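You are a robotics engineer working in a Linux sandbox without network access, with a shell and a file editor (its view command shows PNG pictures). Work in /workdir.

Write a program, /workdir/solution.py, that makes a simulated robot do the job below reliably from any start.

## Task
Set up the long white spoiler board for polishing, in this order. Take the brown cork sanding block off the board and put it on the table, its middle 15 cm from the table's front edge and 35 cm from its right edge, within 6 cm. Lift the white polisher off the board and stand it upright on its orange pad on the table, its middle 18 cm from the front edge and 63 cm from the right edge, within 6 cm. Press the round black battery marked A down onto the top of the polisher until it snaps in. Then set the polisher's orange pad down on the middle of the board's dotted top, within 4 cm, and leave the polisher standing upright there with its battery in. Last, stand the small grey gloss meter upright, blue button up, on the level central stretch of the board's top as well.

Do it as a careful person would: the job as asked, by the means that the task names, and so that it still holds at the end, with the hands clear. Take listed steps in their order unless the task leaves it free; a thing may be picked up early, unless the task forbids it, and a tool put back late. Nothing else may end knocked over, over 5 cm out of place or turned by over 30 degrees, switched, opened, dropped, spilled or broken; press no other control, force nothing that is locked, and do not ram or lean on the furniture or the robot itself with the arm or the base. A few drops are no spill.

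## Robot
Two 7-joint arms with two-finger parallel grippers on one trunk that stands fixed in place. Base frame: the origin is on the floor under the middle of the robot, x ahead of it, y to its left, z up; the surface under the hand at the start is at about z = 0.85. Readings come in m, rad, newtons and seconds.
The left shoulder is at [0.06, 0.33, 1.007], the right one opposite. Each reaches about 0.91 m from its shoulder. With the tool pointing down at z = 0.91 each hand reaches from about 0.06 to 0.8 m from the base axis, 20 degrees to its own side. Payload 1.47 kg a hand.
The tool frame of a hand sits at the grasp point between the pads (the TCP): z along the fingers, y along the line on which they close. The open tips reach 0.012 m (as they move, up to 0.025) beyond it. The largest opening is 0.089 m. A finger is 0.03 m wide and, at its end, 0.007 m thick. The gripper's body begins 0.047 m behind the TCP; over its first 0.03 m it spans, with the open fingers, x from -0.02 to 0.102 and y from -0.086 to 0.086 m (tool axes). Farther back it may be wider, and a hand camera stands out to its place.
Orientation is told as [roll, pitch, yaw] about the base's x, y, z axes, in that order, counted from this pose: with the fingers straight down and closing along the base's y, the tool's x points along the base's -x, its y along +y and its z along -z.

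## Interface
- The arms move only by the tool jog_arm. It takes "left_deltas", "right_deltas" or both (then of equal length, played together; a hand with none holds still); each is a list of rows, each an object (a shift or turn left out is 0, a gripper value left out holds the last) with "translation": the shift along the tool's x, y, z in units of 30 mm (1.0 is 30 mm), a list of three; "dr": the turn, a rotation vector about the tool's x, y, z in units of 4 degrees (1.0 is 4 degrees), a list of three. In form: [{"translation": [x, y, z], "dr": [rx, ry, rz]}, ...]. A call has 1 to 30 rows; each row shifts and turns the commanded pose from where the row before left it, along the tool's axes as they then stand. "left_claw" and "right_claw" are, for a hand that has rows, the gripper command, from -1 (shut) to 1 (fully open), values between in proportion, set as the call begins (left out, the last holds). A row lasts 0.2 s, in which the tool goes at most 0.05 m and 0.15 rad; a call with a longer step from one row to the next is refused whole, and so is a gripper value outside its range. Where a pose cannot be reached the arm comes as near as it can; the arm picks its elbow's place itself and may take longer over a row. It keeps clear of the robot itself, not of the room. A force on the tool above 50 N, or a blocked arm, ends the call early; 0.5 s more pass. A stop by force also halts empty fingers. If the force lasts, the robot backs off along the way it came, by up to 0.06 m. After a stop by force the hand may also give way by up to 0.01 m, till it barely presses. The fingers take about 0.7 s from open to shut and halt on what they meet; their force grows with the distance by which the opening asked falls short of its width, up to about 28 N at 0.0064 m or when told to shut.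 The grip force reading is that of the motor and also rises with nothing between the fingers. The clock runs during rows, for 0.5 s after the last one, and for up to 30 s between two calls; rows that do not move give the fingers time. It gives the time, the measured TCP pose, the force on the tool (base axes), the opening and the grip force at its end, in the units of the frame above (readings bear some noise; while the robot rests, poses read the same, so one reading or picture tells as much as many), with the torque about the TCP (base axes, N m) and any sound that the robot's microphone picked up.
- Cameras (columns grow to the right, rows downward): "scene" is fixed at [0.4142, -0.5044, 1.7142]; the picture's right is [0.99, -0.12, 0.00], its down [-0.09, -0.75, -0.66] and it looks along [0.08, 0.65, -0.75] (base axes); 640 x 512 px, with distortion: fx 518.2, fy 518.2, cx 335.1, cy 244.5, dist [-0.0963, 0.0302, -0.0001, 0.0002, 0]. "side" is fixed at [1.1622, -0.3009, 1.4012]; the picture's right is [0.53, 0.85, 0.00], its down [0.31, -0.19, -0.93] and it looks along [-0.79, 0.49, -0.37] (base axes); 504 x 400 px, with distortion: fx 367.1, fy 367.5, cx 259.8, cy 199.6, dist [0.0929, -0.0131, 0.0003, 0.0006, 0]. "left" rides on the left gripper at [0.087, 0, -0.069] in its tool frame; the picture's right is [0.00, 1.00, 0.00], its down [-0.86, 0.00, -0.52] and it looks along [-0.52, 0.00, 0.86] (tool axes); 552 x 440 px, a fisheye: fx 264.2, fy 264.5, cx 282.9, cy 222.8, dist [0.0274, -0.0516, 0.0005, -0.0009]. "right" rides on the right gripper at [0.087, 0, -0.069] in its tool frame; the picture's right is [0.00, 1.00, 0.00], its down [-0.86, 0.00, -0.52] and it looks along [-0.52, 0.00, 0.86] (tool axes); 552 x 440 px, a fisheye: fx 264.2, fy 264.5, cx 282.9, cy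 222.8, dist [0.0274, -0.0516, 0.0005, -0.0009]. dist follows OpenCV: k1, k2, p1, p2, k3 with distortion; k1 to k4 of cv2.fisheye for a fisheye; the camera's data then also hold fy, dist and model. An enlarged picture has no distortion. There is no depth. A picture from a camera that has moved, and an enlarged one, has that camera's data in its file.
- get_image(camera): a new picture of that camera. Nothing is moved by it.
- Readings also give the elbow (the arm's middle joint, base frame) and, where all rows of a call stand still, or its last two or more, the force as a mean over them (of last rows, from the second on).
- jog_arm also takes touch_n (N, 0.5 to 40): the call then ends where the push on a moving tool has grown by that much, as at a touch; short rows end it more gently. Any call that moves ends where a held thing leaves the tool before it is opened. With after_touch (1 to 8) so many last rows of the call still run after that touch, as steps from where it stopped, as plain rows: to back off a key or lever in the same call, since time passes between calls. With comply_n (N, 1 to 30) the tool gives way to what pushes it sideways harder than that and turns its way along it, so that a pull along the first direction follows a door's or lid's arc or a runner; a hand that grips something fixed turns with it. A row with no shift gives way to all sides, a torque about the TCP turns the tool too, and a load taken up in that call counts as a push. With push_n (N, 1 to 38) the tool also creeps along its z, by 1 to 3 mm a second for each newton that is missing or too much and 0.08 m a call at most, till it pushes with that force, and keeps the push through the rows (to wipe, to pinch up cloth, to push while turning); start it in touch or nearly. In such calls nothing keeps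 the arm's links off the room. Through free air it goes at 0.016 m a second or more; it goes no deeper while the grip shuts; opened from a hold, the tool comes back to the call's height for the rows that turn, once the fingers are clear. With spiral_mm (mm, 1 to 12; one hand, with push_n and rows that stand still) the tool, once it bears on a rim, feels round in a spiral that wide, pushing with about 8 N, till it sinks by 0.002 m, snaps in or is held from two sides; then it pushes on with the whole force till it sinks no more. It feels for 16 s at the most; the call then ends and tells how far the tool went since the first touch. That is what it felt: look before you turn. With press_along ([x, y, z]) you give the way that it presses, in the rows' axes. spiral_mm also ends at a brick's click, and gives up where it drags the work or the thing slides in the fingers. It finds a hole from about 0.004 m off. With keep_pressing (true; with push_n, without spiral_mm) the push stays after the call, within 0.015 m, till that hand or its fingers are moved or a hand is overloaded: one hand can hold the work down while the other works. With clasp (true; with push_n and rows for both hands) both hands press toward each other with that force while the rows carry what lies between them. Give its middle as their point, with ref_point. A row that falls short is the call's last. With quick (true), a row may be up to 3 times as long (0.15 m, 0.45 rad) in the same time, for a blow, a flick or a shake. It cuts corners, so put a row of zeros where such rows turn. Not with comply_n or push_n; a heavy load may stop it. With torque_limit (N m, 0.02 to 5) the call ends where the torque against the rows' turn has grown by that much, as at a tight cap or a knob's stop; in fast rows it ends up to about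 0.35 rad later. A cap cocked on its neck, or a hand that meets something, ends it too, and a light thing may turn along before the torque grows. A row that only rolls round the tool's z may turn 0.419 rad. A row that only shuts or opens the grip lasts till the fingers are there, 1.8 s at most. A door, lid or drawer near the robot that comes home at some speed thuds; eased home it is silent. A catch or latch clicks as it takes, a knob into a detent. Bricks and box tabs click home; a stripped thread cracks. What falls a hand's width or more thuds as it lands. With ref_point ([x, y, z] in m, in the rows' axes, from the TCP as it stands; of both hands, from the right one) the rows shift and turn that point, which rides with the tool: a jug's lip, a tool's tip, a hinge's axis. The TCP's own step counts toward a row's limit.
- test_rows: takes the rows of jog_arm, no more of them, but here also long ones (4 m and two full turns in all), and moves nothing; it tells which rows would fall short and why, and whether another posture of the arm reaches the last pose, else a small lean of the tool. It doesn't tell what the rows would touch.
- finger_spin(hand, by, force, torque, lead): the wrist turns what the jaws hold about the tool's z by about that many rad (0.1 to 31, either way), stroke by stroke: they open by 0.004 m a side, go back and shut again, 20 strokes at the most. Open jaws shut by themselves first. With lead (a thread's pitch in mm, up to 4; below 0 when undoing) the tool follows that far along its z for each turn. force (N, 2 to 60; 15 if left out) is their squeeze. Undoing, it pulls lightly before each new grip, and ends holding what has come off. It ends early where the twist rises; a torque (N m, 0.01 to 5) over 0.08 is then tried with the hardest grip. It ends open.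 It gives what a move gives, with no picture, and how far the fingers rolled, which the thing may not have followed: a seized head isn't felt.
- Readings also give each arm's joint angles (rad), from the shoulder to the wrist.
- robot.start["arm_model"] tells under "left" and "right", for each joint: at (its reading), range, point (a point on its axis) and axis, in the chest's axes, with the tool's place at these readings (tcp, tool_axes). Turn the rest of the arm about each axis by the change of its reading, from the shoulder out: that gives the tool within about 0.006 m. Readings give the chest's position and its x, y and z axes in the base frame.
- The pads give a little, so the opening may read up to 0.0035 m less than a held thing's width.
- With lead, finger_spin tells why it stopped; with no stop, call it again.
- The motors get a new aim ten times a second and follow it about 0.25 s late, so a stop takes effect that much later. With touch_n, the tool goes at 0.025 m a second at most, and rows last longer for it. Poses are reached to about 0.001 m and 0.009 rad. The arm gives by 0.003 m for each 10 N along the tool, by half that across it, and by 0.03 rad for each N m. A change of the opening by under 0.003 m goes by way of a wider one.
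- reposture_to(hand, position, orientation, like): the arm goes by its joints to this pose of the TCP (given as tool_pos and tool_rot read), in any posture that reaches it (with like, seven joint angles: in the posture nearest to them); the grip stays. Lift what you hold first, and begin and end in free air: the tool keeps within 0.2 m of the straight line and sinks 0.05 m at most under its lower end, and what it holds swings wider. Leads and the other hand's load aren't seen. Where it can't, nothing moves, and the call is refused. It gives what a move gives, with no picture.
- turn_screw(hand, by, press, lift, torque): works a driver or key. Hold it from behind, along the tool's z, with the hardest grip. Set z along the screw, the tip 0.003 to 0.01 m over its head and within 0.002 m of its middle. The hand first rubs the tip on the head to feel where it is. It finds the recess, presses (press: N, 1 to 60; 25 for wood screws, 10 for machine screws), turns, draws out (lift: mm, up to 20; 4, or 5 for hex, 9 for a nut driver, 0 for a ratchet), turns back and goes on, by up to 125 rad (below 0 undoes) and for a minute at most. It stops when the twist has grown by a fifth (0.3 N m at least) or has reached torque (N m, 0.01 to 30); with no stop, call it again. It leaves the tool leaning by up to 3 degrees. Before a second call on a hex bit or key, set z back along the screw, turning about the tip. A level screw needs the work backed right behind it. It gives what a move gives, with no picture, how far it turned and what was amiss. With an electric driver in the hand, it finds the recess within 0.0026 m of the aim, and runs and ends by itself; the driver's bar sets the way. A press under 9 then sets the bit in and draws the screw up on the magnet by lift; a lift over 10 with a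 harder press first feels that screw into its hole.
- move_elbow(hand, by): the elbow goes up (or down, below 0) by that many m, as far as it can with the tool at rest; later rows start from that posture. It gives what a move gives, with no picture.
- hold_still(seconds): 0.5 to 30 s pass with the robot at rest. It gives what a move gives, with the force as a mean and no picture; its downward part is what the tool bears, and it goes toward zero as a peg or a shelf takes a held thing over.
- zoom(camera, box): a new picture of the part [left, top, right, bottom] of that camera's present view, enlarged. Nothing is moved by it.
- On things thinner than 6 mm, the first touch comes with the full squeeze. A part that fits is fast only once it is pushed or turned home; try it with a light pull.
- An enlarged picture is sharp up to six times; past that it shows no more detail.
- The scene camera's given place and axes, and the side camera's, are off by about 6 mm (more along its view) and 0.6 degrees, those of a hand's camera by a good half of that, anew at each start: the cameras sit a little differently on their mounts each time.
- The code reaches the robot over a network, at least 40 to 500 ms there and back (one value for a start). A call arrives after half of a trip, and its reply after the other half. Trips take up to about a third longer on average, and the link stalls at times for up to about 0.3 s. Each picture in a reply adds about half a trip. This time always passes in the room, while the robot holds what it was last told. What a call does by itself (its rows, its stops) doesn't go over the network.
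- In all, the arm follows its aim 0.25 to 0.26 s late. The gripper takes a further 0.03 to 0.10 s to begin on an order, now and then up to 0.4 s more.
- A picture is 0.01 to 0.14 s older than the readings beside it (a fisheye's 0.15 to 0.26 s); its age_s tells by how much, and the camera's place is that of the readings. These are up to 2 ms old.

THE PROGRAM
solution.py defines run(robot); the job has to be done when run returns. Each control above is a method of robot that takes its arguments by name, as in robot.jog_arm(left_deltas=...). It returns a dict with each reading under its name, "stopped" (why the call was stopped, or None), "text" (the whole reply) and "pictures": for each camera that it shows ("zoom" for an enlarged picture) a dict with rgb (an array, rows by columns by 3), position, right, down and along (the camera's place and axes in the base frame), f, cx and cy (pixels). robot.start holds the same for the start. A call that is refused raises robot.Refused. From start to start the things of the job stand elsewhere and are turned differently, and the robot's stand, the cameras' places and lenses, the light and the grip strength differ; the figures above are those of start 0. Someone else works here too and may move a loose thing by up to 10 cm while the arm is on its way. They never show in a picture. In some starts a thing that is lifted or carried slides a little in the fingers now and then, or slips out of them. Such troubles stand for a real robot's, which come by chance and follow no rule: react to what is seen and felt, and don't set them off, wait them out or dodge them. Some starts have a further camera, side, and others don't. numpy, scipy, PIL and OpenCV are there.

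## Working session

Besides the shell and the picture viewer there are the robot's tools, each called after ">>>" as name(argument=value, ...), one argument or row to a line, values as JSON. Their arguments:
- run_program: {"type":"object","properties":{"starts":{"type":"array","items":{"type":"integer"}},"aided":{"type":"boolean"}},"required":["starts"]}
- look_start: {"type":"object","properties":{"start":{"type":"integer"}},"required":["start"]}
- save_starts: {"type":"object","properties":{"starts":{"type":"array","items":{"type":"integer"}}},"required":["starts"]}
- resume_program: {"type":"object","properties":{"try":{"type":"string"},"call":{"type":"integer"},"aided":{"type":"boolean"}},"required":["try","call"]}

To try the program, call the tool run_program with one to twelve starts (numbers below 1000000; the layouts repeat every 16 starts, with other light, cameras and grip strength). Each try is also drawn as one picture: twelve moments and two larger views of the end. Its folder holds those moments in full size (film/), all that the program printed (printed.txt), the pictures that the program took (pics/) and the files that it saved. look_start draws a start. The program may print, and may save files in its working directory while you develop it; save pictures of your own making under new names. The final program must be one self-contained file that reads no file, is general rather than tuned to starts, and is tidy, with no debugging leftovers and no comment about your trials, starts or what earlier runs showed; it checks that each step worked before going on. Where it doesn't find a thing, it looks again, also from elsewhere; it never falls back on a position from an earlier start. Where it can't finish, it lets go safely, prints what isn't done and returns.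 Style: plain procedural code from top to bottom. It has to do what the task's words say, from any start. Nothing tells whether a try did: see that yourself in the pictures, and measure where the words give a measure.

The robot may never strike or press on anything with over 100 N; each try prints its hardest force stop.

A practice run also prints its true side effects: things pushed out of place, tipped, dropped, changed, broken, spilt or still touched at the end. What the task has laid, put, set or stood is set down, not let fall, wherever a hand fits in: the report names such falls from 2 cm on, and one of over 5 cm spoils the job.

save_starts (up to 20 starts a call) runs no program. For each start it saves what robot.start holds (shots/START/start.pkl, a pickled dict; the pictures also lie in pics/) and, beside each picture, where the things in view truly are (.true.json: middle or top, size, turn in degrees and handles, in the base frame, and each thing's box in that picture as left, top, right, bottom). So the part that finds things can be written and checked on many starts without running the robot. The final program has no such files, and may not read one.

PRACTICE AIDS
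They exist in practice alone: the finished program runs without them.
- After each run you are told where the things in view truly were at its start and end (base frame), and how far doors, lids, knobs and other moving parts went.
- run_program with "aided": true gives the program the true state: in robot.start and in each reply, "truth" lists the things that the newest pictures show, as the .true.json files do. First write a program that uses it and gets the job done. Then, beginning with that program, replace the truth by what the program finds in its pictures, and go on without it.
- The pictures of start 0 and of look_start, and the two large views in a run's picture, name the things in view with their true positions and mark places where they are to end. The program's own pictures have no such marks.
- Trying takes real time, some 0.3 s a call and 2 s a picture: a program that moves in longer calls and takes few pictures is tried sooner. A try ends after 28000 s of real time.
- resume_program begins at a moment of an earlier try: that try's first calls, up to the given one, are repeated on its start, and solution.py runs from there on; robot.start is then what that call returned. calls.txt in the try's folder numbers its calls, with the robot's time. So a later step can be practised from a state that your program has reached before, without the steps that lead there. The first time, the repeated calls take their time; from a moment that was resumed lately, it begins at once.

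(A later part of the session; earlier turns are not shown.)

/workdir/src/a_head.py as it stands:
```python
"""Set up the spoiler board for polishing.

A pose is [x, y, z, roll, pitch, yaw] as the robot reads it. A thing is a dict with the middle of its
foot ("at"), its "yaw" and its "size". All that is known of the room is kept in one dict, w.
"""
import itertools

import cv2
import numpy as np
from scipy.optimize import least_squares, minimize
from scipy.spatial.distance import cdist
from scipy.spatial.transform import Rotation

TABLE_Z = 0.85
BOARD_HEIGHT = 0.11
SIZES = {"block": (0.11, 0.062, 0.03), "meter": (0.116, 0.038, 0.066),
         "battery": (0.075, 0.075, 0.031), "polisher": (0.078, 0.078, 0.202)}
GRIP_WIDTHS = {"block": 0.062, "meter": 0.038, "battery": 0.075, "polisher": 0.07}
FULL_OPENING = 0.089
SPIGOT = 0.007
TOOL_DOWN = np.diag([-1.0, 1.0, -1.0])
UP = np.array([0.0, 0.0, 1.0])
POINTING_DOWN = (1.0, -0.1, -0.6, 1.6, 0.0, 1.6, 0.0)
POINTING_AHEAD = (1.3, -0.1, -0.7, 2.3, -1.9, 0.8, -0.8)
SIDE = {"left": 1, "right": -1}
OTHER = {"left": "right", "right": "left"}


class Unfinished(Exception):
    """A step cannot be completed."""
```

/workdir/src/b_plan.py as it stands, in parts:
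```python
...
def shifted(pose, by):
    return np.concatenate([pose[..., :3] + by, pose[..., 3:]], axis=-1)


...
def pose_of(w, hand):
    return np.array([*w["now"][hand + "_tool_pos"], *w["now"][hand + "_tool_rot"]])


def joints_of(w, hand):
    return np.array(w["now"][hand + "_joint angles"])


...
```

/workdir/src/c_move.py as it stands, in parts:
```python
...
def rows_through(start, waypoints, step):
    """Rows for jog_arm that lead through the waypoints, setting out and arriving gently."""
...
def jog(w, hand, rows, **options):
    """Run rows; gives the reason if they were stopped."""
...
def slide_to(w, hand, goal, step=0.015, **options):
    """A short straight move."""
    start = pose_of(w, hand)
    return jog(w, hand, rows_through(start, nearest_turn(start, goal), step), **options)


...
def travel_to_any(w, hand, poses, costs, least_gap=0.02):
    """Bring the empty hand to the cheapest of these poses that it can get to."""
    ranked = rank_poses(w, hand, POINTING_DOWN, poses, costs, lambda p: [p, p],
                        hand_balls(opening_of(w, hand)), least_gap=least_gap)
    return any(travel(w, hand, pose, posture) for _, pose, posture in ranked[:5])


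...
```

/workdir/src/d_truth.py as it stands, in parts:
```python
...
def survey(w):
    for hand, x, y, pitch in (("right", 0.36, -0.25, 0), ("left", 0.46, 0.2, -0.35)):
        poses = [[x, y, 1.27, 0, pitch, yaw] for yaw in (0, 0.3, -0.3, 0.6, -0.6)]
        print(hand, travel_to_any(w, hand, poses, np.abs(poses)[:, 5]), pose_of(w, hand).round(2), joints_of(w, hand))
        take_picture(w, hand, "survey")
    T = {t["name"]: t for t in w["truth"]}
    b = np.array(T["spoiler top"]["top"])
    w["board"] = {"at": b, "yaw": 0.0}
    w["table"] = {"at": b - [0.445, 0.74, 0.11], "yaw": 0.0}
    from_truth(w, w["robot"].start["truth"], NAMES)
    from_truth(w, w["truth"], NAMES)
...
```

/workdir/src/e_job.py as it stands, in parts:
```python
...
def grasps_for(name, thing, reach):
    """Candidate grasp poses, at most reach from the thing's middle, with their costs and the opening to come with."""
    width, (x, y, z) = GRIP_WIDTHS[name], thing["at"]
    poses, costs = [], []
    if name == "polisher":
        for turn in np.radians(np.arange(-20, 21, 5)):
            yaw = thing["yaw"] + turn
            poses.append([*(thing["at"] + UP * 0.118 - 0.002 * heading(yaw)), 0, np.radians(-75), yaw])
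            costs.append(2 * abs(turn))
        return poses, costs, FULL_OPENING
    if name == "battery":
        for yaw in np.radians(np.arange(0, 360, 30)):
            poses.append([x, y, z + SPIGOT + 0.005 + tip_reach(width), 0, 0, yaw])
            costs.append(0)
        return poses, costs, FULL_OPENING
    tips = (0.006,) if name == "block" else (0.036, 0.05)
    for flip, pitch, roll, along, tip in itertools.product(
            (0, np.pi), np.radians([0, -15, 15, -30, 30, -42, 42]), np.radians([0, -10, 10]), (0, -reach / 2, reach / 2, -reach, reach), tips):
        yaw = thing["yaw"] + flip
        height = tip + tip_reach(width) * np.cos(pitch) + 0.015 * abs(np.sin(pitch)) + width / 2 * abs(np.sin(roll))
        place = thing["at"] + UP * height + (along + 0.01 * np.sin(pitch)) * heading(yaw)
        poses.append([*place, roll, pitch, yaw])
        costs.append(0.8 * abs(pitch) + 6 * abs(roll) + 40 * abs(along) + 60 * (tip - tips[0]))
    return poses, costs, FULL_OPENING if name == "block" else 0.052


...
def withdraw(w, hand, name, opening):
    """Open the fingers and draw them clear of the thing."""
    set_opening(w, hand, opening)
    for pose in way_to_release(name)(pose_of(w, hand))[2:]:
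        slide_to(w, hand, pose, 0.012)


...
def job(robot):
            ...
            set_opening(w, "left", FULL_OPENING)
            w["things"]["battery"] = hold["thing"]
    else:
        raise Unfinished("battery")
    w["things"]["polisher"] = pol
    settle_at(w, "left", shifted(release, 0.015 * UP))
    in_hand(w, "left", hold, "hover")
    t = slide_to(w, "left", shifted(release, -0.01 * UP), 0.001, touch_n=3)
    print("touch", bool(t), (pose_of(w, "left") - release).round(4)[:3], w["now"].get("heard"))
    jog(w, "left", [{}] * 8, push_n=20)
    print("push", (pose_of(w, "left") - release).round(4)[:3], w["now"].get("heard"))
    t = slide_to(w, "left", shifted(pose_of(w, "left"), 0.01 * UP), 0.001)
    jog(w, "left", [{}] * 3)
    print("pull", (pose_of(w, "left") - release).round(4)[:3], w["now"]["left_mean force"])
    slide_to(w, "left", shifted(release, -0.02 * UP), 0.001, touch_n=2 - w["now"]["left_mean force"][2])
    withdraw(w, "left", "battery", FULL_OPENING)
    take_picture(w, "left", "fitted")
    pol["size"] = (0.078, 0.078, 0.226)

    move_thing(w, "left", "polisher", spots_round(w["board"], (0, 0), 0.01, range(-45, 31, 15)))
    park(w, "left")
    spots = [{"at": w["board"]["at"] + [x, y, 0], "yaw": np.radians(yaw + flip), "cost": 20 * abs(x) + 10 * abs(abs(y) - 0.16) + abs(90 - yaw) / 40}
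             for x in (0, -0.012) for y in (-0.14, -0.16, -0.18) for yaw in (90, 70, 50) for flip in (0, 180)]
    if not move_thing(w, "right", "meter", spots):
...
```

>>> run_program(
  starts=[98,99,101,102,103,104,106,107],
  aided=true,
)

```text
start 98: the program crashed; ended at 175 s after 98 calls; force stops 0; side effects: pack a is still touched; picture: runs/008_start98/film.png
truly, at the start (base frame, m): sanding block middle [0.769, 0.374, 0.975], turned 175.0 degrees; front table strip top [0.44, 0.48, 0.85], turned -90.0 degrees; rotary polisher middle [0.73, 0.061, 1.077], turned -121.0 degrees; spoiler top top [0.755, 0.24, 0.96], turned -90.0 degrees; gloss meter middle [0.632, -0.032, 0.883], turned 27.0 degrees
truly, at the end (base frame, m): sanding block middle [0.459, -0.15, 0.865], turned 90.0 degrees; front table strip top [0.44, 0.48, 0.85], turned -90.0 degrees; rotary polisher middle [0.493, 0.138, 0.966], turned -98.0 degrees; spoiler top top [0.755, 0.24, 0.96], turned -90.0 degrees; gloss meter middle [0.632, -0.032, 0.883], turned 27.0 degrees; battery pack middle [0.492, 0.131, 1.061], turned -91.0 degrees; speed dial middle [0.526, 0.15, 0.966], turned to 50.0 degrees (shut 0.0, open 100.0); polisher switch middle [0.532, 0.125, 0.966], slid to -0.0 (shut 0.0, open 0.01); yellow backing plate middle [0.491, 0.131, 0.874], turned to -0.7 degrees (shut 0.0, open 360.0); orange polishing pad middle [0.491, 0.131, 0.859], turned -66.0 degrees; read button middle [0.657, -0.019, 0.919], slid to -0.0 (shut 0.0, open 0.003)
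truly, parts that move: speed dial turns from 0 (shut) to 100 (open) degrees: 50 at the start, 50 to 50 on the way, 50 at the end; polisher switch slides from 0 (shut) to 10 (open) mm: -0 at the start, -0 to -0 on the way, -0 at the end; yellow backing plate turns from 0 (shut) to 360 (open) degrees: 0 at the start, -0.7 to 0 on the way, -0.7 at the end; read button slides from 0 (shut) to 3 (open) mm: -0 at the start, -0 to -0 on the way, -0 at the end
right True [ 0.36 -0.25  1.27  0.    0.    0.  ] [ 0.599 -0.337 -0.222  1.457 -0.079  2.012 -2.786]
left True [ 0.46  0.2   1.27  0.   -0.35 -0.  ] [ 0.881 -0.314 -0.349  1.555 -0.281  1.578 -2.658]
SLID polisher carried [ 0.0034 -0.0001  0.001 ] 0 0.0702 [0.0, 0.03, -0.01]
down polisher True [-0.0002  0.0001  0.0031 -0.012   0.002   0.0108] [0.2, -0.2, -3.3]
touch True [-0.0002 -0.0004  0.0028] None
push [ 0.0025 -0.0009 -0.0012] snap
pull [0.0006 0.0003 0.0007] [0.13, -0.59, 5.41]
Traceback (most recent call last):
  File "solution.py", line 660, in run
    try: job(robot)
         ~~~^^^^^^^
  File "solution.py", line 694, in job
    slide_to(w, "left", shifted(release, -0.02 * UP), 0.001, touch_n=2 - w["now"]["left_mean force"][2])
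    ~~~~~~~~^^^^^^^^^^^^^^^^^^^^^^^^^^^^^^^^^^^^^^^^^^^^^^^^^^^^^^^^^^^^^^^^^^^^^^^^^^^^^^^^^^^^^^^^^^^^
  File "solution.py", line 340, in slide_to
    return jog(w, hand, rows_through(start, nearest_turn(start, goal), step), **options)
  File "solution.py", line 331, in jog
    w["now"] = w["robot"].jog_arm(**{hand + "_deltas": rows[first:first + 30]}, **options)
               ~~~~~~~~~~~~~~~~~~^^^^^^^^^^^^^^^^^^^^^^^^^^^^^^^^^^^^^^^^^^^^^^^^^^^^^^^^^
Refused: -3.41 is not a number from 0.5 to 40

start 99: the program crashed; ended at 183 s after 96 calls; force stops 0; side effects: pack a is still touched; picture: runs/008_start99/film.png
truly, at the start (base frame, m): sanding block middle [0.682, 0.37, 0.975], turned -48.0 degrees; front table strip top [0.34, 0.48, 0.85], turned -90.0 degrees; rotary polisher middle [0.63, 0.061, 1.077], turned -121.0 degrees; spoiler top top [0.655, 0.24, 0.96], turned -90.0 degrees; gloss meter middle [0.431, -0.257, 0.883], turned 10.0 degrees; speed dial middle [0.665, 0.059, 1.078], turned to 50.0 degrees (shut 0.0, open 100.0); polisher switch middle [0.661, 0.034, 1.078], slid to -0.0 (shut 0.0, open 0.01); read button middle [0.458, -0.252, 0.919], slid to -0.0 (shut 0.0, open 0.003); yellow backing plate middle [0.626, 0.054, 0.985], turned to 0.0 degrees (shut 0.0, open 360.0); battery pack middle [0.37, 0.32, 0.865], turned -90.0 degrees; orange polishing pad middle [0.627, 0.054, 0.97], turned -90.0 degrees
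truly, at the end (base frame, m): sanding block middle [0.36, -0.148, 0.865], turned 0.0 degrees; front table strip top [0.34, 0.48, 0.85], turned -90.0 degrees; rotary polisher middle [0.394, 0.138, 0.966], turned -95.0 degrees; spoiler top top [0.655, 0.24, 0.96], turned -90.0 degrees; gloss meter middle [0.431, -0.257, 0.883], turned 10.0 degrees; battery pack middle [0.395, 0.13, 1.061], turned -93.0 degrees; speed dial middle [0.427, 0.151, 0.966], turned to 50.0 degrees (shut 0.0, open 100.0); polisher switch middle [0.434, 0.127, 0.966], slid to -0.0 (shut 0.0, open 0.01); yellow backing plate middle [0.393, 0.13, 0.874], turned to -1.2 degrees (shut 0.0, open 360.0); orange polishing pad middle [0.393, 0.13, 0.859], turned -63.0 degrees; read button middle [0.458, -0.252, 0.919], slid to -0.0 (shut 0.0, open 0.003); tin lid middle [0.545, -0.41, 0.877], turned -115.0 degrees
truly, parts that move: speed dial turns from 0 (shut) to 100 (open) degrees: 50 at the start, 50 to 50 on the way, 50 at the end; polisher switch slides from 0 (shut) to 10 (open) mm: -0 at the start, -0 to -0 on the way, -0 at the end; read button slides from 0 (shut) to 3 (open) mm: -0 at the start, -0 to -0 on the way, -0 at the end; yellow backing plate turns from 0 (shut) to 360 (open) degrees: 0 at the start, -1.2 to 0 on the way, -1.2 at the end
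right True [ 0.36 -0.25  1.27  0.    0.    0.  ] [ 0.581 -0.335 -0.215  1.456 -0.075  2.012 -2.796]
left True [ 0.46  0.2   1.27 -0.   -0.34  0.  ] [ 1.052 -0.342 -0.468  1.555 -0.339  1.593 -2.616]
SLID battery carried [-0.0004 -0.      0.0062] 0 0.074 [0.03, 0.01, 0.04]
SLID battery hover [-0.0006 -0.0003  0.0055] 0 0.074 [0.02, 0.01, 0.03]
touch True [-0.0002 -0.0016  0.0094] None
push [ 0.0013 -0.0021  0.0054] snap
pull [ 0.0012 -0.0014  0.0068] [0.22, -0.39, 5.99]
Traceback (most recent call last):
  File "solution.py", line 660, in run
    try: job(robot)
         ~~~^^^^^^^
  File "solution.py", line 694, in job
    slide_to(w, "left", shifted(release, -0.02 * UP), 0.001, touch_n=2 - w["now"]["left_mean force"][2])
    ~~~~~~~~^^^^^^^^^^^^^^^^^^^^^^^^^^^^^^^^^^^^^^^^^^^^^^^^^^^^^^^^^^^^^^^^^^^^^^^^^^^^^^^^^^^^^^^^^^^^
  File "solution.py", line 340, in slide_to
    return jog(w, hand, rows_through(start, nearest_turn(start, goal), step), **options)
  File "solution.py", line 331, in jog
    w["now"] = w["robot"].jog_arm(**{hand + "_deltas": rows[first:first + 30]}, **options)
               ~~~~~~~~~~~~~~~~~~^^^^^^^^^^^^^^^^^^^^^^^^^^^^^^^^^^^^^^^^^^^^^^^^^^^^^^^^^
Refused: -3.99 is not a number from 0.5 to 40

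start 101: the program crashed; ended at 184 s after 93 calls; force stops 0; side effects: pack a is still touched; picture: runs/008_start101/film.png
truly, at the start (base frame, m): sanding block middle [0.709, 0.199, 0.975], turned -32.0 degrees; front table strip top [0.39, 0.43, 0.85], turned -90.0 degrees; rotary polisher middle [0.68, 0.011, 1.077], turned -121.0 degrees; spoiler top top [0.705, 0.19, 0.96], turned -90.0 degrees; gloss meter middle [0.563, -0.245, 0.883], turned -44.0 degrees; battery pack middle [0.42, 0.27, 0.865], turned -90.0 degrees; polisher switch middle [0.71, -0.016, 1.078], slid to -0.0 (shut 0.0, open 0.01)
truly, at the end (base frame, m): sanding block middle [0.412, -0.2, 0.865], turned -90.0 degrees; front table strip top [0.39, 0.43, 0.85], turned -90.0 degrees; rotary polisher middle [0.442, 0.087, 0.966], turned -92.0 degrees; spoiler top top [0.705, 0.19, 0.96], turned -90.0 degrees; gloss meter middle [0.563, -0.245, 0.883], turned -44.0 degrees; battery pack middle [0.443, 0.079, 1.061], turned -90.0 degrees; speed dial middle [0.475, 0.102, 0.966], turned to 50.0 degrees (shut 0.0, open 100.0); polisher switch middle [0.482, 0.078, 0.966], slid to -0.0 (shut 0.0, open 0.01); yellow backing plate middle [0.441, 0.079, 0.874], turned to -0.7 degrees (shut 0.0, open 360.0); orange polishing pad middle [0.441, 0.079, 0.859], turned -61.0 degrees; read button middle [0.583, -0.265, 0.919], slid to -0.0 (shut 0.0, open 0.003)
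truly, parts that move: polisher switch slides from 0 (shut) to 10 (open) mm: -0 at the start, -0 to -0 on the way, -0 at the end; read button slides from 0 (shut) to 3 (open) mm: -0 at the start, -0 to -0 on the way, -0 at the end; speed dial turns from 0 (shut) to 100 (open) degrees: 50 at the start, 50 to 50 on the way, 50 at the end; yellow backing plate turns from 0 (shut) to 360 (open) degrees: 0 at the start, -0.7 to 0 on the way, -0.7 at the end
right True [ 0.36 -0.25  1.27  0.    0.    0.  ] [ 0.585 -0.335 -0.218  1.454 -0.077  2.014 -2.796]
left True [ 0.46  0.2   1.27  0.   -0.35 -0.  ] [ 1.216 -0.384 -0.56   1.562 -0.41   1.613 -2.56 ]
SLID polisher carried [ 0.004  -0.0008  0.001 ] 0 0.0699 [-0.03, 0.02, 0.04]
down polisher True [ 0.0005  0.      0.0044 -0.012  -0.004   0.0148] [1.0, -0.1, -3.4]
touch True [0.0007 0.0005 0.0032] None
push [ 0.0026 -0.0019 -0.0008] snap
pull [ 0.0017 -0.0006  0.0007] [0.14, -0.31, 5.2]
Traceback (most recent call last):
  File "solution.py", line 660, in run
    try: job(robot)
         ~~~^^^^^^^
  File "solution.py", line 694, in job
    slide_to(w, "left", shifted(release, -0.02 * UP), 0.001, touch_n=2 - w["now"]["left_mean force"][2])
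    ~~~~~~~~^^^^^^^^^^^^^^^^^^^^^^^^^^^^^^^^^^^^^^^^^^^^^^^^^^^^^^^^^^^^^^^^^^^^^^^^^^^^^^^^^^^^^^^^^^^^
  File "solution.py", line 340, in slide_to
    return jog(w, hand, rows_through(start, nearest_turn(start, goal), step), **options)
  File "solution.py", line 331, in jog
    w["now"] = w["robot"].jog_arm(**{hand + "_deltas": rows[first:first + 30]}, **options)
               ~~~~~~~~~~~~~~~~~~^^^^^^^^^^^^^^^^^^^^^^^^^^^^^^^^^^^^^^^^^^^^^^^^^^^^^^^^^
Refused: -3.2 is not a number from 0.5 to 40

start 102: the program crashed; ended at 200 s after 96 calls; force stops 0; side effects: pack a is still touched; picture: runs/008_start102/film.png
truly, at the start (base frame, m): sanding block middle [0.706, 0.368, 0.975], turned -39.0 degrees; front table strip top [0.39, 0.48, 0.85], turned -90.0 degrees; rotary polisher middle [0.68, 0.061, 1.077], turned -121.0 degrees; spoiler top top [0.705, 0.24, 0.96], turned -90.0 degrees; gloss meter middle [0.634, -0.168, 0.883], turned -80.0 degrees; battery pack middle [0.42, 0.32, 0.865], turned -90.0 degrees; polisher switch middle [0.711, 0.034, 1.078], slid to -0.0 (shut 0.0, open 0.01)
truly, at the end (base frame, m): sanding block middle [0.41, -0.151, 0.865], turned -45.0 degrees; front table strip top [0.39, 0.48, 0.85], turned -90.0 degrees; rotary polisher middle [0.441, 0.137, 0.966], turned -93.0 degrees; spoiler top top [0.705, 0.24, 0.96], turned -90.0 degrees; gloss meter middle [0.634, -0.168, 0.883], turned -80.0 degrees; battery pack middle [0.441, 0.13, 1.061], turned -90.0 degrees; speed dial middle [0.474, 0.152, 0.967], turned to 50.0 degrees (shut 0.0, open 100.0); polisher switch middle [0.481, 0.128, 0.966], slid to -0.0 (shut 0.0, open 0.01); yellow backing plate middle [0.44, 0.13, 0.874],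 turned to -0.6 degrees (shut 0.0, open 360.0); orange polishing pad middle [0.44, 0.13, 0.859], turned -62.0 degrees; read button middle [0.639, -0.196, 0.919], slid to -0.0 (shut 0.0, open 0.003)
truly, parts that move: polisher switch slides from 0 (shut) to 10 (open) mm: -0 at the start, -0 to -0 on the way, -0 at the end; yellow backing plate turns from 0 (shut) to 360 (open) degrees: 0 at the start, -0.6 to 0 on the way, -0.6 at the end; read button slides from 0 (shut) to 3 (open) mm: -0 at the start, -0 to -0 on the way, -0 at the end; speed dial turns from 0 (shut) to 100 (open) degrees: 50 at the start, 50 to 50 on the way, 50 at the end
right True [ 0.36 -0.25  1.27  0.    0.    0.  ] [ 0.593 -0.34  -0.222  1.463 -0.08   2.009 -2.791]
left True [ 0.46  0.2   1.27 -0.   -0.34 -0.  ] [ 0.977 -0.332 -0.414  1.555 -0.311  1.59  -2.634]
touch True [-0.0005 -0.0009  0.0038] None
push [ 0.0013 -0.0019 -0.    ] snap
pull [-0.0002 -0.0014  0.0017] [0.37, -0.02, 4.84]
Traceback (most recent call last):
  File "solution.py", line 660, in run
    try: job(robot)
         ~~~^^^^^^^
  File "solution.py", line 694, in job
    slide_to(w, "left", shifted(release, -0.02 * UP), 0.001, touch_n=2 - w["now"]["left_mean force"][2])
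    ~~~~~~~~^^^^^^^^^^^^^^^^^^^^^^^^^^^^^^^^^^^^^^^^^^^^^^^^^^^^^^^^^^^^^^^^^^^^^^^^^^^^^^^^^^^^^^^^^^^^
  File "solution.py", line 340, in slide_to
    return jog(w, hand, rows_through(start, nearest_turn(start, goal), step), **options)
  File "solution.py", line 331, in jog
    w["now"] = w["robot"].jog_arm(**{hand + "_deltas": rows[first:first + 30]}, **options)
               ~~~~~~~~~~~~~~~~~~^^^^^^^^^^^^^^^^^^^^^^^^^^^^^^^^^^^^^^^^^^^^^^^^^^^^^^^^^
Refused: -2.84 is not a number from 0.5 to 40

start 103: the program crashed; ended at 194 s after 100 calls; force stops 0; side effects: pack a is still touched; picture: runs/008_start103/film.png
truly, at the start (base frame, m): sanding block middle [0.698, 0.408, 0.975], turned 3.0 degrees; front table strip top [0.39, 0.48, 0.85], turned -90.0 degrees; rotary polisher middle [0.68, 0.061, 1.077], turned -121.0 degrees; spoiler top top [0.705, 0.24, 0.96], turned -90.0 degrees; gloss meter middle [0.383, -0.022, 0.883], turned -26.0 degrees; read button middle [0.408, -0.034, 0.919], slid to -0.0 (shut 0.0, open 0.003)
truly, at the end (base frame, m): sanding block middle [0.411, -0.152, 0.865], turned 0.0 degrees; front table strip top [0.39, 0.48, 0.85], turned -90.0 degrees; rotary polisher middle [0.445, 0.138, 0.966], turned -94.0 degrees; spoiler top top [0.705, 0.24, 0.96], turned -90.0 degrees; gloss meter middle [0.383, -0.022, 0.883], turned -26.0 degrees; battery pack middle [0.446, 0.131, 1.061], turned -90.0 degrees; speed dial middle [0.478, 0.153, 0.966], turned to 50.0 degrees (shut 0.0, open 100.0); polisher switch middle [0.485, 0.128, 0.966], slid to -0.0 (shut 0.0, open 0.01); yellow backing plate middle [0.443, 0.131, 0.874], turned to -0.3 degrees (shut 0.0, open 360.0); orange polishing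 pad middle [0.443, 0.131, 0.859], turned -63.0 degrees; read button middle [0.408, -0.034, 0.919], slid to -0.0 (shut 0.0, open 0.003)
truly, parts that move: read button slides from 0 (shut) to 3 (open) mm: -0 at the start, -0 to -0 on the way, -0 at the end; speed dial turns from 0 (shut) to 100 (open) degrees: 50 at the start, 50 to 50 on the way, 50 at the end; yellow backing plate turns from 0 (shut) to 360 (open) degrees: 0 at the start, -0.3 to 0 on the way, -0.3 at the end; polisher switch slides from 0 (shut) to 10 (open) mm: -0 at the start, -0 to -0 on the way, -0 at the end
right True [ 0.36 -0.25  1.27  0.    0.    0.  ] [ 0.494 -0.323 -0.159  1.449 -0.052  2.011 -2.82 ]
left True [ 0.46  0.2   1.27 -0.   -0.35  0.  ] [ 0.634 -0.298 -0.176  1.559 -0.199  1.562 -2.712]
touch True [ 0.0013 -0.0003  0.0025] None
push [ 0.004 -0.001 -0.002] snap
pull [ 0.0024  0.     -0.0001] [0.11, 0.01, 6.01]
Traceback (most recent call last):
  File "solution.py", line 660, in run
    try: job(robot)
         ~~~^^^^^^^
  File "solution.py", line 694, in job
    slide_to(w, "left", shifted(release, -0.02 * UP), 0.001, touch_n=2 - w["now"]["left_mean force"][2])
    ~~~~~~~~^^^^^^^^^^^^^^^^^^^^^^^^^^^^^^^^^^^^^^^^^^^^^^^^^^^^^^^^^^^^^^^^^^^^^^^^^^^^^^^^^^^^^^^^^^^^
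  File "solution.py", line 340, in slide_to
    return jog(w, hand, rows_through(start, nearest_turn(start, goal), step), **options)
  File "solution.py", line 331, in jog
    w["now"] = w["robot"].jog_arm(**{hand + "_deltas": rows[first:first + 30]}, **options)
               ~~~~~~~~~~~~~~~~~~^^^^^^^^^^^^^^^^^^^^^^^^^^^^^^^^^^^^^^^^^^^^^^^^^^^^^^^^^
Refused: -4.01 is not a number from 0.5 to 40

start 104: the program crashed; ended at 192 s after 98 calls; force stops 0; side effects: pack a is still touched; picture: runs/008_start104/film.png
truly, at the start (base frame, m): sanding block middle [0.724, 0.26, 0.975], turned 157.0 degrees; front table strip top [0.39, 0.43, 0.85], turned -90.0 degrees; rotary polisher middle [0.68, 0.011, 1.077], turned -121.0 degrees; spoiler top top [0.705, 0.19, 0.96], turned -90.0 degrees; gloss meter middle [0.564, -0.281, 0.883], turned 8.0 degrees
truly, at the end (base frame, m): sanding block middle [0.41, -0.2, 0.865], turned 135.0 degrees; front table strip top [0.39, 0.43, 0.85], turned -90.0 degrees; rotary polisher middle [0.443, 0.089, 0.966], turned -94.0 degrees; spoiler top top [0.705, 0.19, 0.96], turned -90.0 degrees; gloss meter middle [0.564, -0.281, 0.883], turned 8.0 degrees; battery pack middle [0.444, 0.082, 1.061], turned -90.0 degrees; speed dial middle [0.476, 0.103, 0.966], turned to 50.0 degrees (shut 0.0, open 100.0); polisher switch middle [0.483, 0.079, 0.966], slid to -0.0 (shut 0.0, open 0.01); yellow backing plate middle [0.442, 0.082, 0.874], turned to -0.3 degrees (shut 0.0, open 360.0); orange polishing pad middle [0.442, 0.082, 0.859], turned -63.0 degrees; read button middle [0.592, -0.277, 0.919], slid to -0.0 (shut 0.0, open 0.003)
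truly, parts that move: read button slides from 0 (shut) to 3 (open) mm: -0 at the start, -0 to -0 on the way, -0 at the end; speed dial turns from 0 (shut) to 100 (open) degrees: 50 at the start, 50 to 50 on the way, 50 at the end; polisher switch slides from 0 (shut) to 10 (open) mm: -0 at the start, -0 to -0 on the way, -0 at the end; yellow backing plate turns from 0 (shut) to 360 (open) degrees: 0 at the start, -0.4 to 0 on the way, -0.3 at the end
right True [ 0.36 -0.25  1.27  0.    0.   -0.  ] [ 0.586 -0.332 -0.216  1.445 -0.075  2.019 -2.791]
left True [ 0.46  0.2   1.27  0.   -0.35  0.  ] [ 0.852 -0.319 -0.325  1.566 -0.278  1.567 -2.656]
SLID block carried [-0.003  -0.0008  0.0128] 6 0.0621 [0.04, 0.03, 0.0]
down block True [ 0.0012 -0.0013  0.0189  0.004  -0.003   0.007 ] [-0.3, -0.2, 0.5]
MOVED block [ 0.411 -0.201  0.869] [ 0.41 -0.2   0.85] 135 135 0
touch True [0.0006 0.0006 0.0029] None
push [ 0.0028 -0.0001 -0.001 ] snap
pull [0.0015 0.0006 0.0009] [0.05, -0.53, 5.77]
Traceback (most recent call last):
  File "solution.py", line 660, in run
    try: job(robot)
         ~~~^^^^^^^
  File "solution.py", line 694, in job
    slide_to(w, "left", shifted(release, -0.02 * UP), 0.001, touch_n=2 - w["now"]["left_mean force"][2])
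    ~~~~~~~~^^^^^^^^^^^^^^^^^^^^^^^^^^^^^^^^^^^^^^^^^^^^^^^^^^^^^^^^^^^^^^^^^^^^^^^^^^^^^^^^^^^^^^^^^^^^
  File "solution.py", line 340, in slide_to
    return jog(w, hand, rows_through(start, nearest_turn(start, goal), step), **options)
  File "solution.py", line 331, in jog
    w["now"] = w["robot"].jog_arm(**{hand + "_deltas": rows[first:first + 30]}, **options)
               ~~~~~~~~~~~~~~~~~~^^^^^^^^^^^^^^^^^^^^^^^^^^^^^^^^^^^^^^^^^^^^^^^^^^^^^^^^^
Refused: -3.7699999999999996 is not a number from 0.5 to 40

start 106: the program crashed; ended at 173 s after 90 calls; force stops 0; side effects: pack a is still touched; picture: runs/008_start106/film.png
truly, at the start (base frame, m): sanding block middle [0.753, 0.282, 0.975], turned 142.0 degrees; front table strip top [0.44, 0.43, 0.85], turned -90.0 degrees; rotary polisher middle [0.73, 0.011, 1.077], turned -121.0 degrees; spoiler top top [0.755, 0.19, 0.96], turned -90.0 degrees; gloss meter middle [0.538, -0.064, 0.883], turned -54.0 degrees; read button middle [0.555, -0.087, 0.919], slid to -0.0 (shut 0.0, open 0.003); battery pack middle [0.47, 0.27, 0.865], turned -90.0 degrees
truly, at the end (base frame, m): sanding block middle [0.461, -0.199, 0.865], turned 90.0 degrees; front table strip top [0.44, 0.43, 0.85], turned -90.0 degrees; rotary polisher middle [0.495, 0.088, 0.966], turned -110.0 degrees; spoiler top top [0.755, 0.19, 0.96], turned -90.0 degrees; gloss meter middle [0.538, -0.064, 0.883], turned -54.0 degrees; battery pack middle [0.494, 0.08, 1.061], turned -90.0 degrees; speed dial middle [0.531, 0.093, 0.967], turned to 50.0 degrees (shut 0.0, open 100.0); polisher switch middle [0.531, 0.067, 0.967], slid to -0.0 (shut 0.0, open 0.01); yellow backing plate middle [0.492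, 0.081, 0.875], turned to -0.4 degrees (shut 0.0, open 360.0); orange polishing pad middle [0.492, 0.082, 0.859], turned -78.0 degrees; read button middle [0.555, -0.087, 0.919], slid to -0.0 (shut 0.0, open 0.003)
truly, parts that move: read button slides from 0 (shut) to 3 (open) mm: -0 at the start, -0 to -0 on the way, -0 at the end; speed dial turns from 0 (shut) to 100 (open) degrees: 50 at the start, 50 to 50 on the way, 50 at the end; yellow backing plate turns from 0 (shut) to 360 (open) degrees: 0 at the start, -0.4 to 0 on the way, -0.4 at the end; polisher switch slides from 0 (shut) to 10 (open) mm: -0 at the start, -0 to -0 on the way, -0 at the end
right True [ 0.36 -0.25  1.27  0.    0.    0.  ] [ 0.574 -0.332 -0.211  1.456 -0.073  2.011 -2.798]
left True [ 0.46  0.2   1.27  0.   -0.35 -0.  ] [ 1.037 -0.339 -0.452  1.553 -0.339  1.593 -2.616]
touch True [0.0005 0.0002 0.0031] None
push [ 0.0017 -0.0003 -0.0011] snap
pull [ 0.0007 -0.0003  0.0009] [0.43, -0.14, 3.59]
Traceback (most recent call last):
  File "solution.py", line 660, in run
    try: job(robot)
         ~~~^^^^^^^
  File "solution.py", line 694, in job
    slide_to(w, "left", shifted(release, -0.02 * UP), 0.001, touch_n=2 - w["now"]["left_mean force"][2])
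    ~~~~~~~~^^^^^^^^^^^^^^^^^^^^^^^^^^^^^^^^^^^^^^^^^^^^^^^^^^^^^^^^^^^^^^^^^^^^^^^^^^^^^^^^^^^^^^^^^^^^
  File "solution.py", line 340, in slide_to
    return jog(w, hand, rows_through(start, nearest_turn(start, goal), step), **options)
  File "solution.py", line 331, in jog
    w["now"] = w["robot"].jog_arm(**{hand + "_deltas": rows[first:first + 30]}, **options)
               ~~~~~~~~~~~~~~~~~~^^^^^^^^^^^^^^^^^^^^^^^^^^^^^^^^^^^^^^^^^^^^^^^^^^^^^^^^^
Refused: -1.5899999999999999 is not a number from 0.5 to 40

start 107: the program crashed; ended at 193 s after 100 calls; force stops 0; side effects: pack a is still touched; picture: runs/008_start107/film.png
truly, at the start (base frame, m): sanding block middle [0.719, 0.317, 0.975], turned -154.0 degrees; front table strip top [0.44, 0.48, 0.85], turned -90.0 degrees; rotary polisher middle [0.73, 0.061, 1.077], turned -121.0 degrees; spoiler top top [0.755, 0.24, 0.96], turned -90.0 degrees; gloss meter middle [0.492, -0.034, 0.883], turned -11.0 degrees; read button middle [0.519, -0.039, 0.919], slid to -0.0 (shut 0.0, open 0.003)
truly, at the end (base frame, m): sanding block middle [0.462, -0.151, 0.865], turned -180.0 degrees; front table strip top [0.44, 0.48, 0.85], turned -90.0 degrees; rotary polisher middle [0.493, 0.138, 0.966], turned -95.0 degrees; spoiler top top [0.755, 0.24, 0.96], turned -90.0 degrees; gloss meter middle [0.492, -0.034, 0.883], turned -11.0 degrees; battery pack middle [0.493, 0.13, 1.061], turned -90.0 degrees; speed dial middle [0.526, 0.152, 0.966], turned to 50.0 degrees (shut 0.0, open 100.0); polisher switch middle [0.532, 0.127, 0.966], slid to -0.0 (shut 0.0, open 0.01); yellow backing plate middle [0.492, 0.131, 0.874], turned to -0.9 degrees (shut 0.0, open 360.0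); orange polishing pad middle [0.492, 0.131, 0.859], turned -63.0 degrees; read button middle [0.519, -0.039, 0.919], slid to -0.0 (shut 0.0, open 0.003)
truly, parts that move: read button slides from 0 (shut) to 3 (open) mm: -0 at the start, -0 to -0 on the way, -0 at the end; speed dial turns from 0 (shut) to 100 (open) degrees: 50 at the start, 50 to 50 on the way, 50 at the end; polisher switch slides from 0 (shut) to 10 (open) mm: -0 at the start, -0 to -0 on the way, -0 at the end; yellow backing plate turns from 0 (shut) to 360 (open) degrees: 0 at the start, -0.9 to 0 on the way, -0.9 at the end
right True [ 0.36 -0.25  1.27  0.    0.   -0.  ] [ 0.586 -0.33  -0.218  1.449 -0.077  2.014 -2.793]
left True [ 0.46  0.2   1.27  0.   -0.34  0.  ] [ 0.763 -0.307 -0.269  1.559 -0.246  1.573 -2.684]
touch True [0.0017 0.0011 0.003 ] None
push [ 0.0027 -0.0002 -0.0013] snap
pull [0.0016 0.0002 0.0003] [0.02, -0.25, 6.17]
Traceback (most recent call last):
  File "solution.py", line 660, in run
    try: job(robot)
         ~~~^^^^^^^
  File "solution.py", line 694, in job
    slide_to(w, "left", shifted(release, -0.02 * UP), 0.001, touch_n=2 - w["now"]["left_mean force"][2])
    ~~~~~~~~^^^^^^^^^^^^^^^^^^^^^^^^^^^^^^^^^^^^^^^^^^^^^^^^^^^^^^^^^^^^^^^^^^^^^^^^^^^^^^^^^^^^^^^^^^^^
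  File "solution.py", line 340, in slide_to
    return jog(w, hand, rows_through(start, nearest_turn(start, goal), step), **options)
  File "solution.py", line 331, in jog
    w["now"] = w["robot"].jog_arm(**{hand + "_deltas": rows[first:first + 30]}, **options)
               ~~~~~~~~~~~~~~~~~~^^^^^^^^^^^^^^^^^^^^^^^^^^^^^^^^^^^^^^^^^^^^^^^^^^^^^^^^^
Refused: -4.17 is not a number from 0.5 to 40
```

```bash
cd /workdir && python3 - <<'E'
s=open('/workdir/src/e_job.py').read()
a=s.index('    t = slide_to(w, "left", shifted(pose_of(w, "left"), 0.01 * UP), 0.001)')
b=s.index('    withdraw(w, "left", "battery", FULL_OPENING)')
s=s[:a]+'''    seat = pose_of(w, "left")
    for i in range(12):
        jog(w, "left", rows_through(seat, shifted(seat, 0.003 * UP), 0.003) + [{}] * 3)
        if w["now"]["left_mean force"][2] < -5 or pose_of(w, "left")[2] > seat[2] + 0.012: break
    print("pull", i, (pose_of(w, "left") - release).round(4)[:3], w["now"]["left_mean force"])
    jog(w, "left", [{}] * 5, push_n=1)
    print("rest", (pose_of(w, "left") - release).round(4)[:3], w["now"]["left_contact_force"])
'''+s[b:]
open('/workdir/src/e_job.py','w').write(s)
s=open('/workdir/src/d_truth.py').read()
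s=s.replace("print(hand, travel_to_any(w, hand, poses, np.abs(poses)[:, 5]), pose_of(w, hand).round(2), joints_of(w, hand))","if not travel_to_any(w, hand, poses, np.abs(poses)[:, 5]): print('no survey', hand)")
open('/workdir/src/d_truth.py','w').write(s)
E
cat src/a_head.py src/b_plan.py src/c_move.py src/d_truth.py src/e_job.py > solution.py; ls runs/008_start98
```

```text
calls.txt
film
film.png
pics
printed.txt
shot_001_survey.pkl
shot_002_survey.pkl
shot_003_find_block.pkl
shot_004_close_block.pkl
shot_005_gripped_block.pkl
shot_006_lifted_block.pkl
shot_007_carried_block.pkl
shot_008_placed_block.pkl
shot_009_find_polisher.pkl
shot_010_close_polisher.pkl
shot_011_gripped_polisher.pkl
shot_012_lifted_polisher.pkl
shot_013_carried_polisher.pkl
shot_014_placed_polisher.pkl
shot_015_find_battery.pkl
shot_016_close_battery.pkl
shot_017_gripped_battery.pkl
shot_018_lifted_battery.pkl
shot_019_carried_battery.pkl
shot_020_hover_battery.pkl
solution.py
```

>>> run_program(
  starts=[114,118],
  aided=true,
)

```text
start 114: the program ran to its end; ended at 342 s after 170 calls; force stops 0; side effects: none; picture: runs/009_start114/film.png
truly, at the start (base frame, m): sanding block middle [0.769, 0.374, 0.975], turned 175.0 degrees; front table strip top [0.44, 0.48, 0.85], turned -90.0 degrees; rotary polisher middle [0.73, 0.061, 1.077], turned -121.0 degrees; spoiler top top [0.755, 0.24, 0.96], turned -90.0 degrees; gloss meter middle [0.632, -0.032, 0.883], turned 27.0 degrees
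truly, at the end (base frame, m): sanding block middle [0.459, -0.148, 0.865], turned 90.0 degrees; front table strip top [0.44, 0.48, 0.85], turned -90.0 degrees; rotary polisher middle [0.751, 0.243, 1.076], turned -79.0 degrees; spoiler top top [0.755, 0.24, 0.96], turned -90.0 degrees; gloss meter middle [0.742, 0.062, 0.993], turned 50.0 degrees
truly, parts that move: speed dial turns from 0 (shut) to 100 (open) degrees: 50 at the start, 50 to 50 on the way, 50 at the end; polisher switch slides from 0 (shut) to 10 (open) mm: -0 at the start, -0 to -0 on the way, -0 at the end; yellow backing plate turns from 0 (shut) to 360 (open) degrees: 0 at the start, -1.2 to 0 on the way, -1.2 at the end; read button slides from 0 (shut) to 3 (open) mm: -0 at the start, -0 to -0 on the way, -0 at the end
touch True [-0.0001 -0.0004  0.0038] None
push [ 0.0031 -0.0022 -0.0001] snap
pull 5 [ 0.0007 -0.0006  0.0033] [0.05, 0.05, -7.62]
rest [ 0.0008 -0.0004  0.0019] [0.7, 0.1, 1.5]
plan meter 4.06 [ 0.628 -0.034  0.914  0.     0.524 -2.67 ]
SLID meter lifted [-0.0023  0.0003  0.0067] 0 0.0381 [-0.05, 0.03, 0.0]
SLID meter carried [-0.0051  0.0005  0.012 ] 1 0.0381 [-0.03, -0.01, 0.03]
down meter True [-0.0019  0.0012  0.014   0.005  -0.003   0.0026] [-0.1, -0.3, -1.7]
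MOVED meter [0.741 0.061 0.974] [0.742 0.062 0.96 ] 50 50 0

start 118: the program ran to its end; ended at 455 s after 196 calls; force stops 0; side effects: none; picture: runs/009_start118/film.png
truly, at the start (base frame, m): sanding block middle [0.706, 0.368, 0.975], turned -39.0 degrees; front table strip top [0.39, 0.48, 0.85], turned -90.0 degrees; rotary polisher middle [0.68, 0.061, 1.077], turned -121.0 degrees; spoiler top top [0.705, 0.24, 0.96], turned -90.0 degrees; gloss meter middle [0.634, -0.168, 0.883], turned -80.0 degrees; battery pack middle [0.42, 0.32, 0.865], turned -90.0 degrees
truly, at the end (base frame, m): sanding block middle [0.411, -0.15, 0.865], turned -45.0 degrees; front table strip top [0.39, 0.48, 0.85], turned -90.0 degrees; rotary polisher middle [0.703, 0.244, 1.076], turned -96.0 degrees; spoiler top top [0.705, 0.24, 0.96], turned -90.0 degrees; gloss meter middle [0.705, 0.079, 0.993], turned -110.0 degrees; battery pack middle [0.701, 0.237, 1.172], turned -91.0 degrees
truly, parts that move: yellow backing plate turns from 0 (shut) to 360 (open) degrees: 0 at the start, -1.3 to 0 on the way, -1 at the end; read button slides from 0 (shut) to 3 (open) mm: -0 at the start, -0 to -0 on the way, -0 at the end; speed dial turns from 0 (shut) to 100 (open) degrees: 50 at the start, 50 to 50 on the way, 50 at the end; polisher switch slides from 0 (shut) to 10 (open) mm: -0 at the start, -0 to -0 on the way, -0 at the end
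touch True [ 0.0006 -0.0003  0.0026] None
push [ 0.0027 -0.0023 -0.0013] snap
pull 5 [0.0003 0.0002 0.0024] [0.19, -0.78, -6.81]
rest [ 0.0006 -0.0003  0.0012] [0.7, -0.4, 3.1]
plan meter None
plan meter 5.35 [ 0.641 -0.208  0.93   0.175  0.262 -1.396]
SLID meter lifted [-0.0037  0.002   0.0048] 6 0.0396 [-0.14, 0.02, -0.01]
SLID meter carried [-0.0037  0.0018  0.0047] 10 0.0396 [-0.11, -0.05, 0.0]
plan meter 2.88 [ 0.475  0.014  0.914  0.    -0.733 -4.677]
```

```bash
cd /workdir && python3 - <<'E'
s=open('/workdir/src/e_job.py').read()
s=s.replace("(0.036, 0.05)","(0.022, 0.036, 0.05)").replace("60 * (tip - tips[0])","45 * (tip - tips[0])")
s=s.replace('    print("touch", bool(t)','    if abs(pose_of(w, "left")[2] - release[2] - 0.003) > 0.002: print("touch", bool(t)')
s=s.replace('    print("push", (pose','    if not w["now"].get("heard"): print("push", (pose')
s=s.replace('    print("pull", i,','    if i > 6: print("pull", i,').replace('''    print("rest", (pose_of(w, "left") - release).round(4)[:3], w["now"]["left_contact_force"])\n''','')
open('/workdir/src/e_job.py','w').write(s)
E
cat src/a_head.py src/b_plan.py src/c_move.py src/d_truth.py src/e_job.py > solution.py; OMP_NUM_THREADS=1 python3 fake.py 1 | tail -3
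```

```text
plan meter 3.2 [ 0.525 -0.194  0.9    0.    -0.733 -4.939]
down meter False [ 0.    -0.     0.001 -0.     0.    -0.   ] [-0.2, 0.2, -0.1]
calls 85 rows 800 cpu 44.2 min margin 0.26
```

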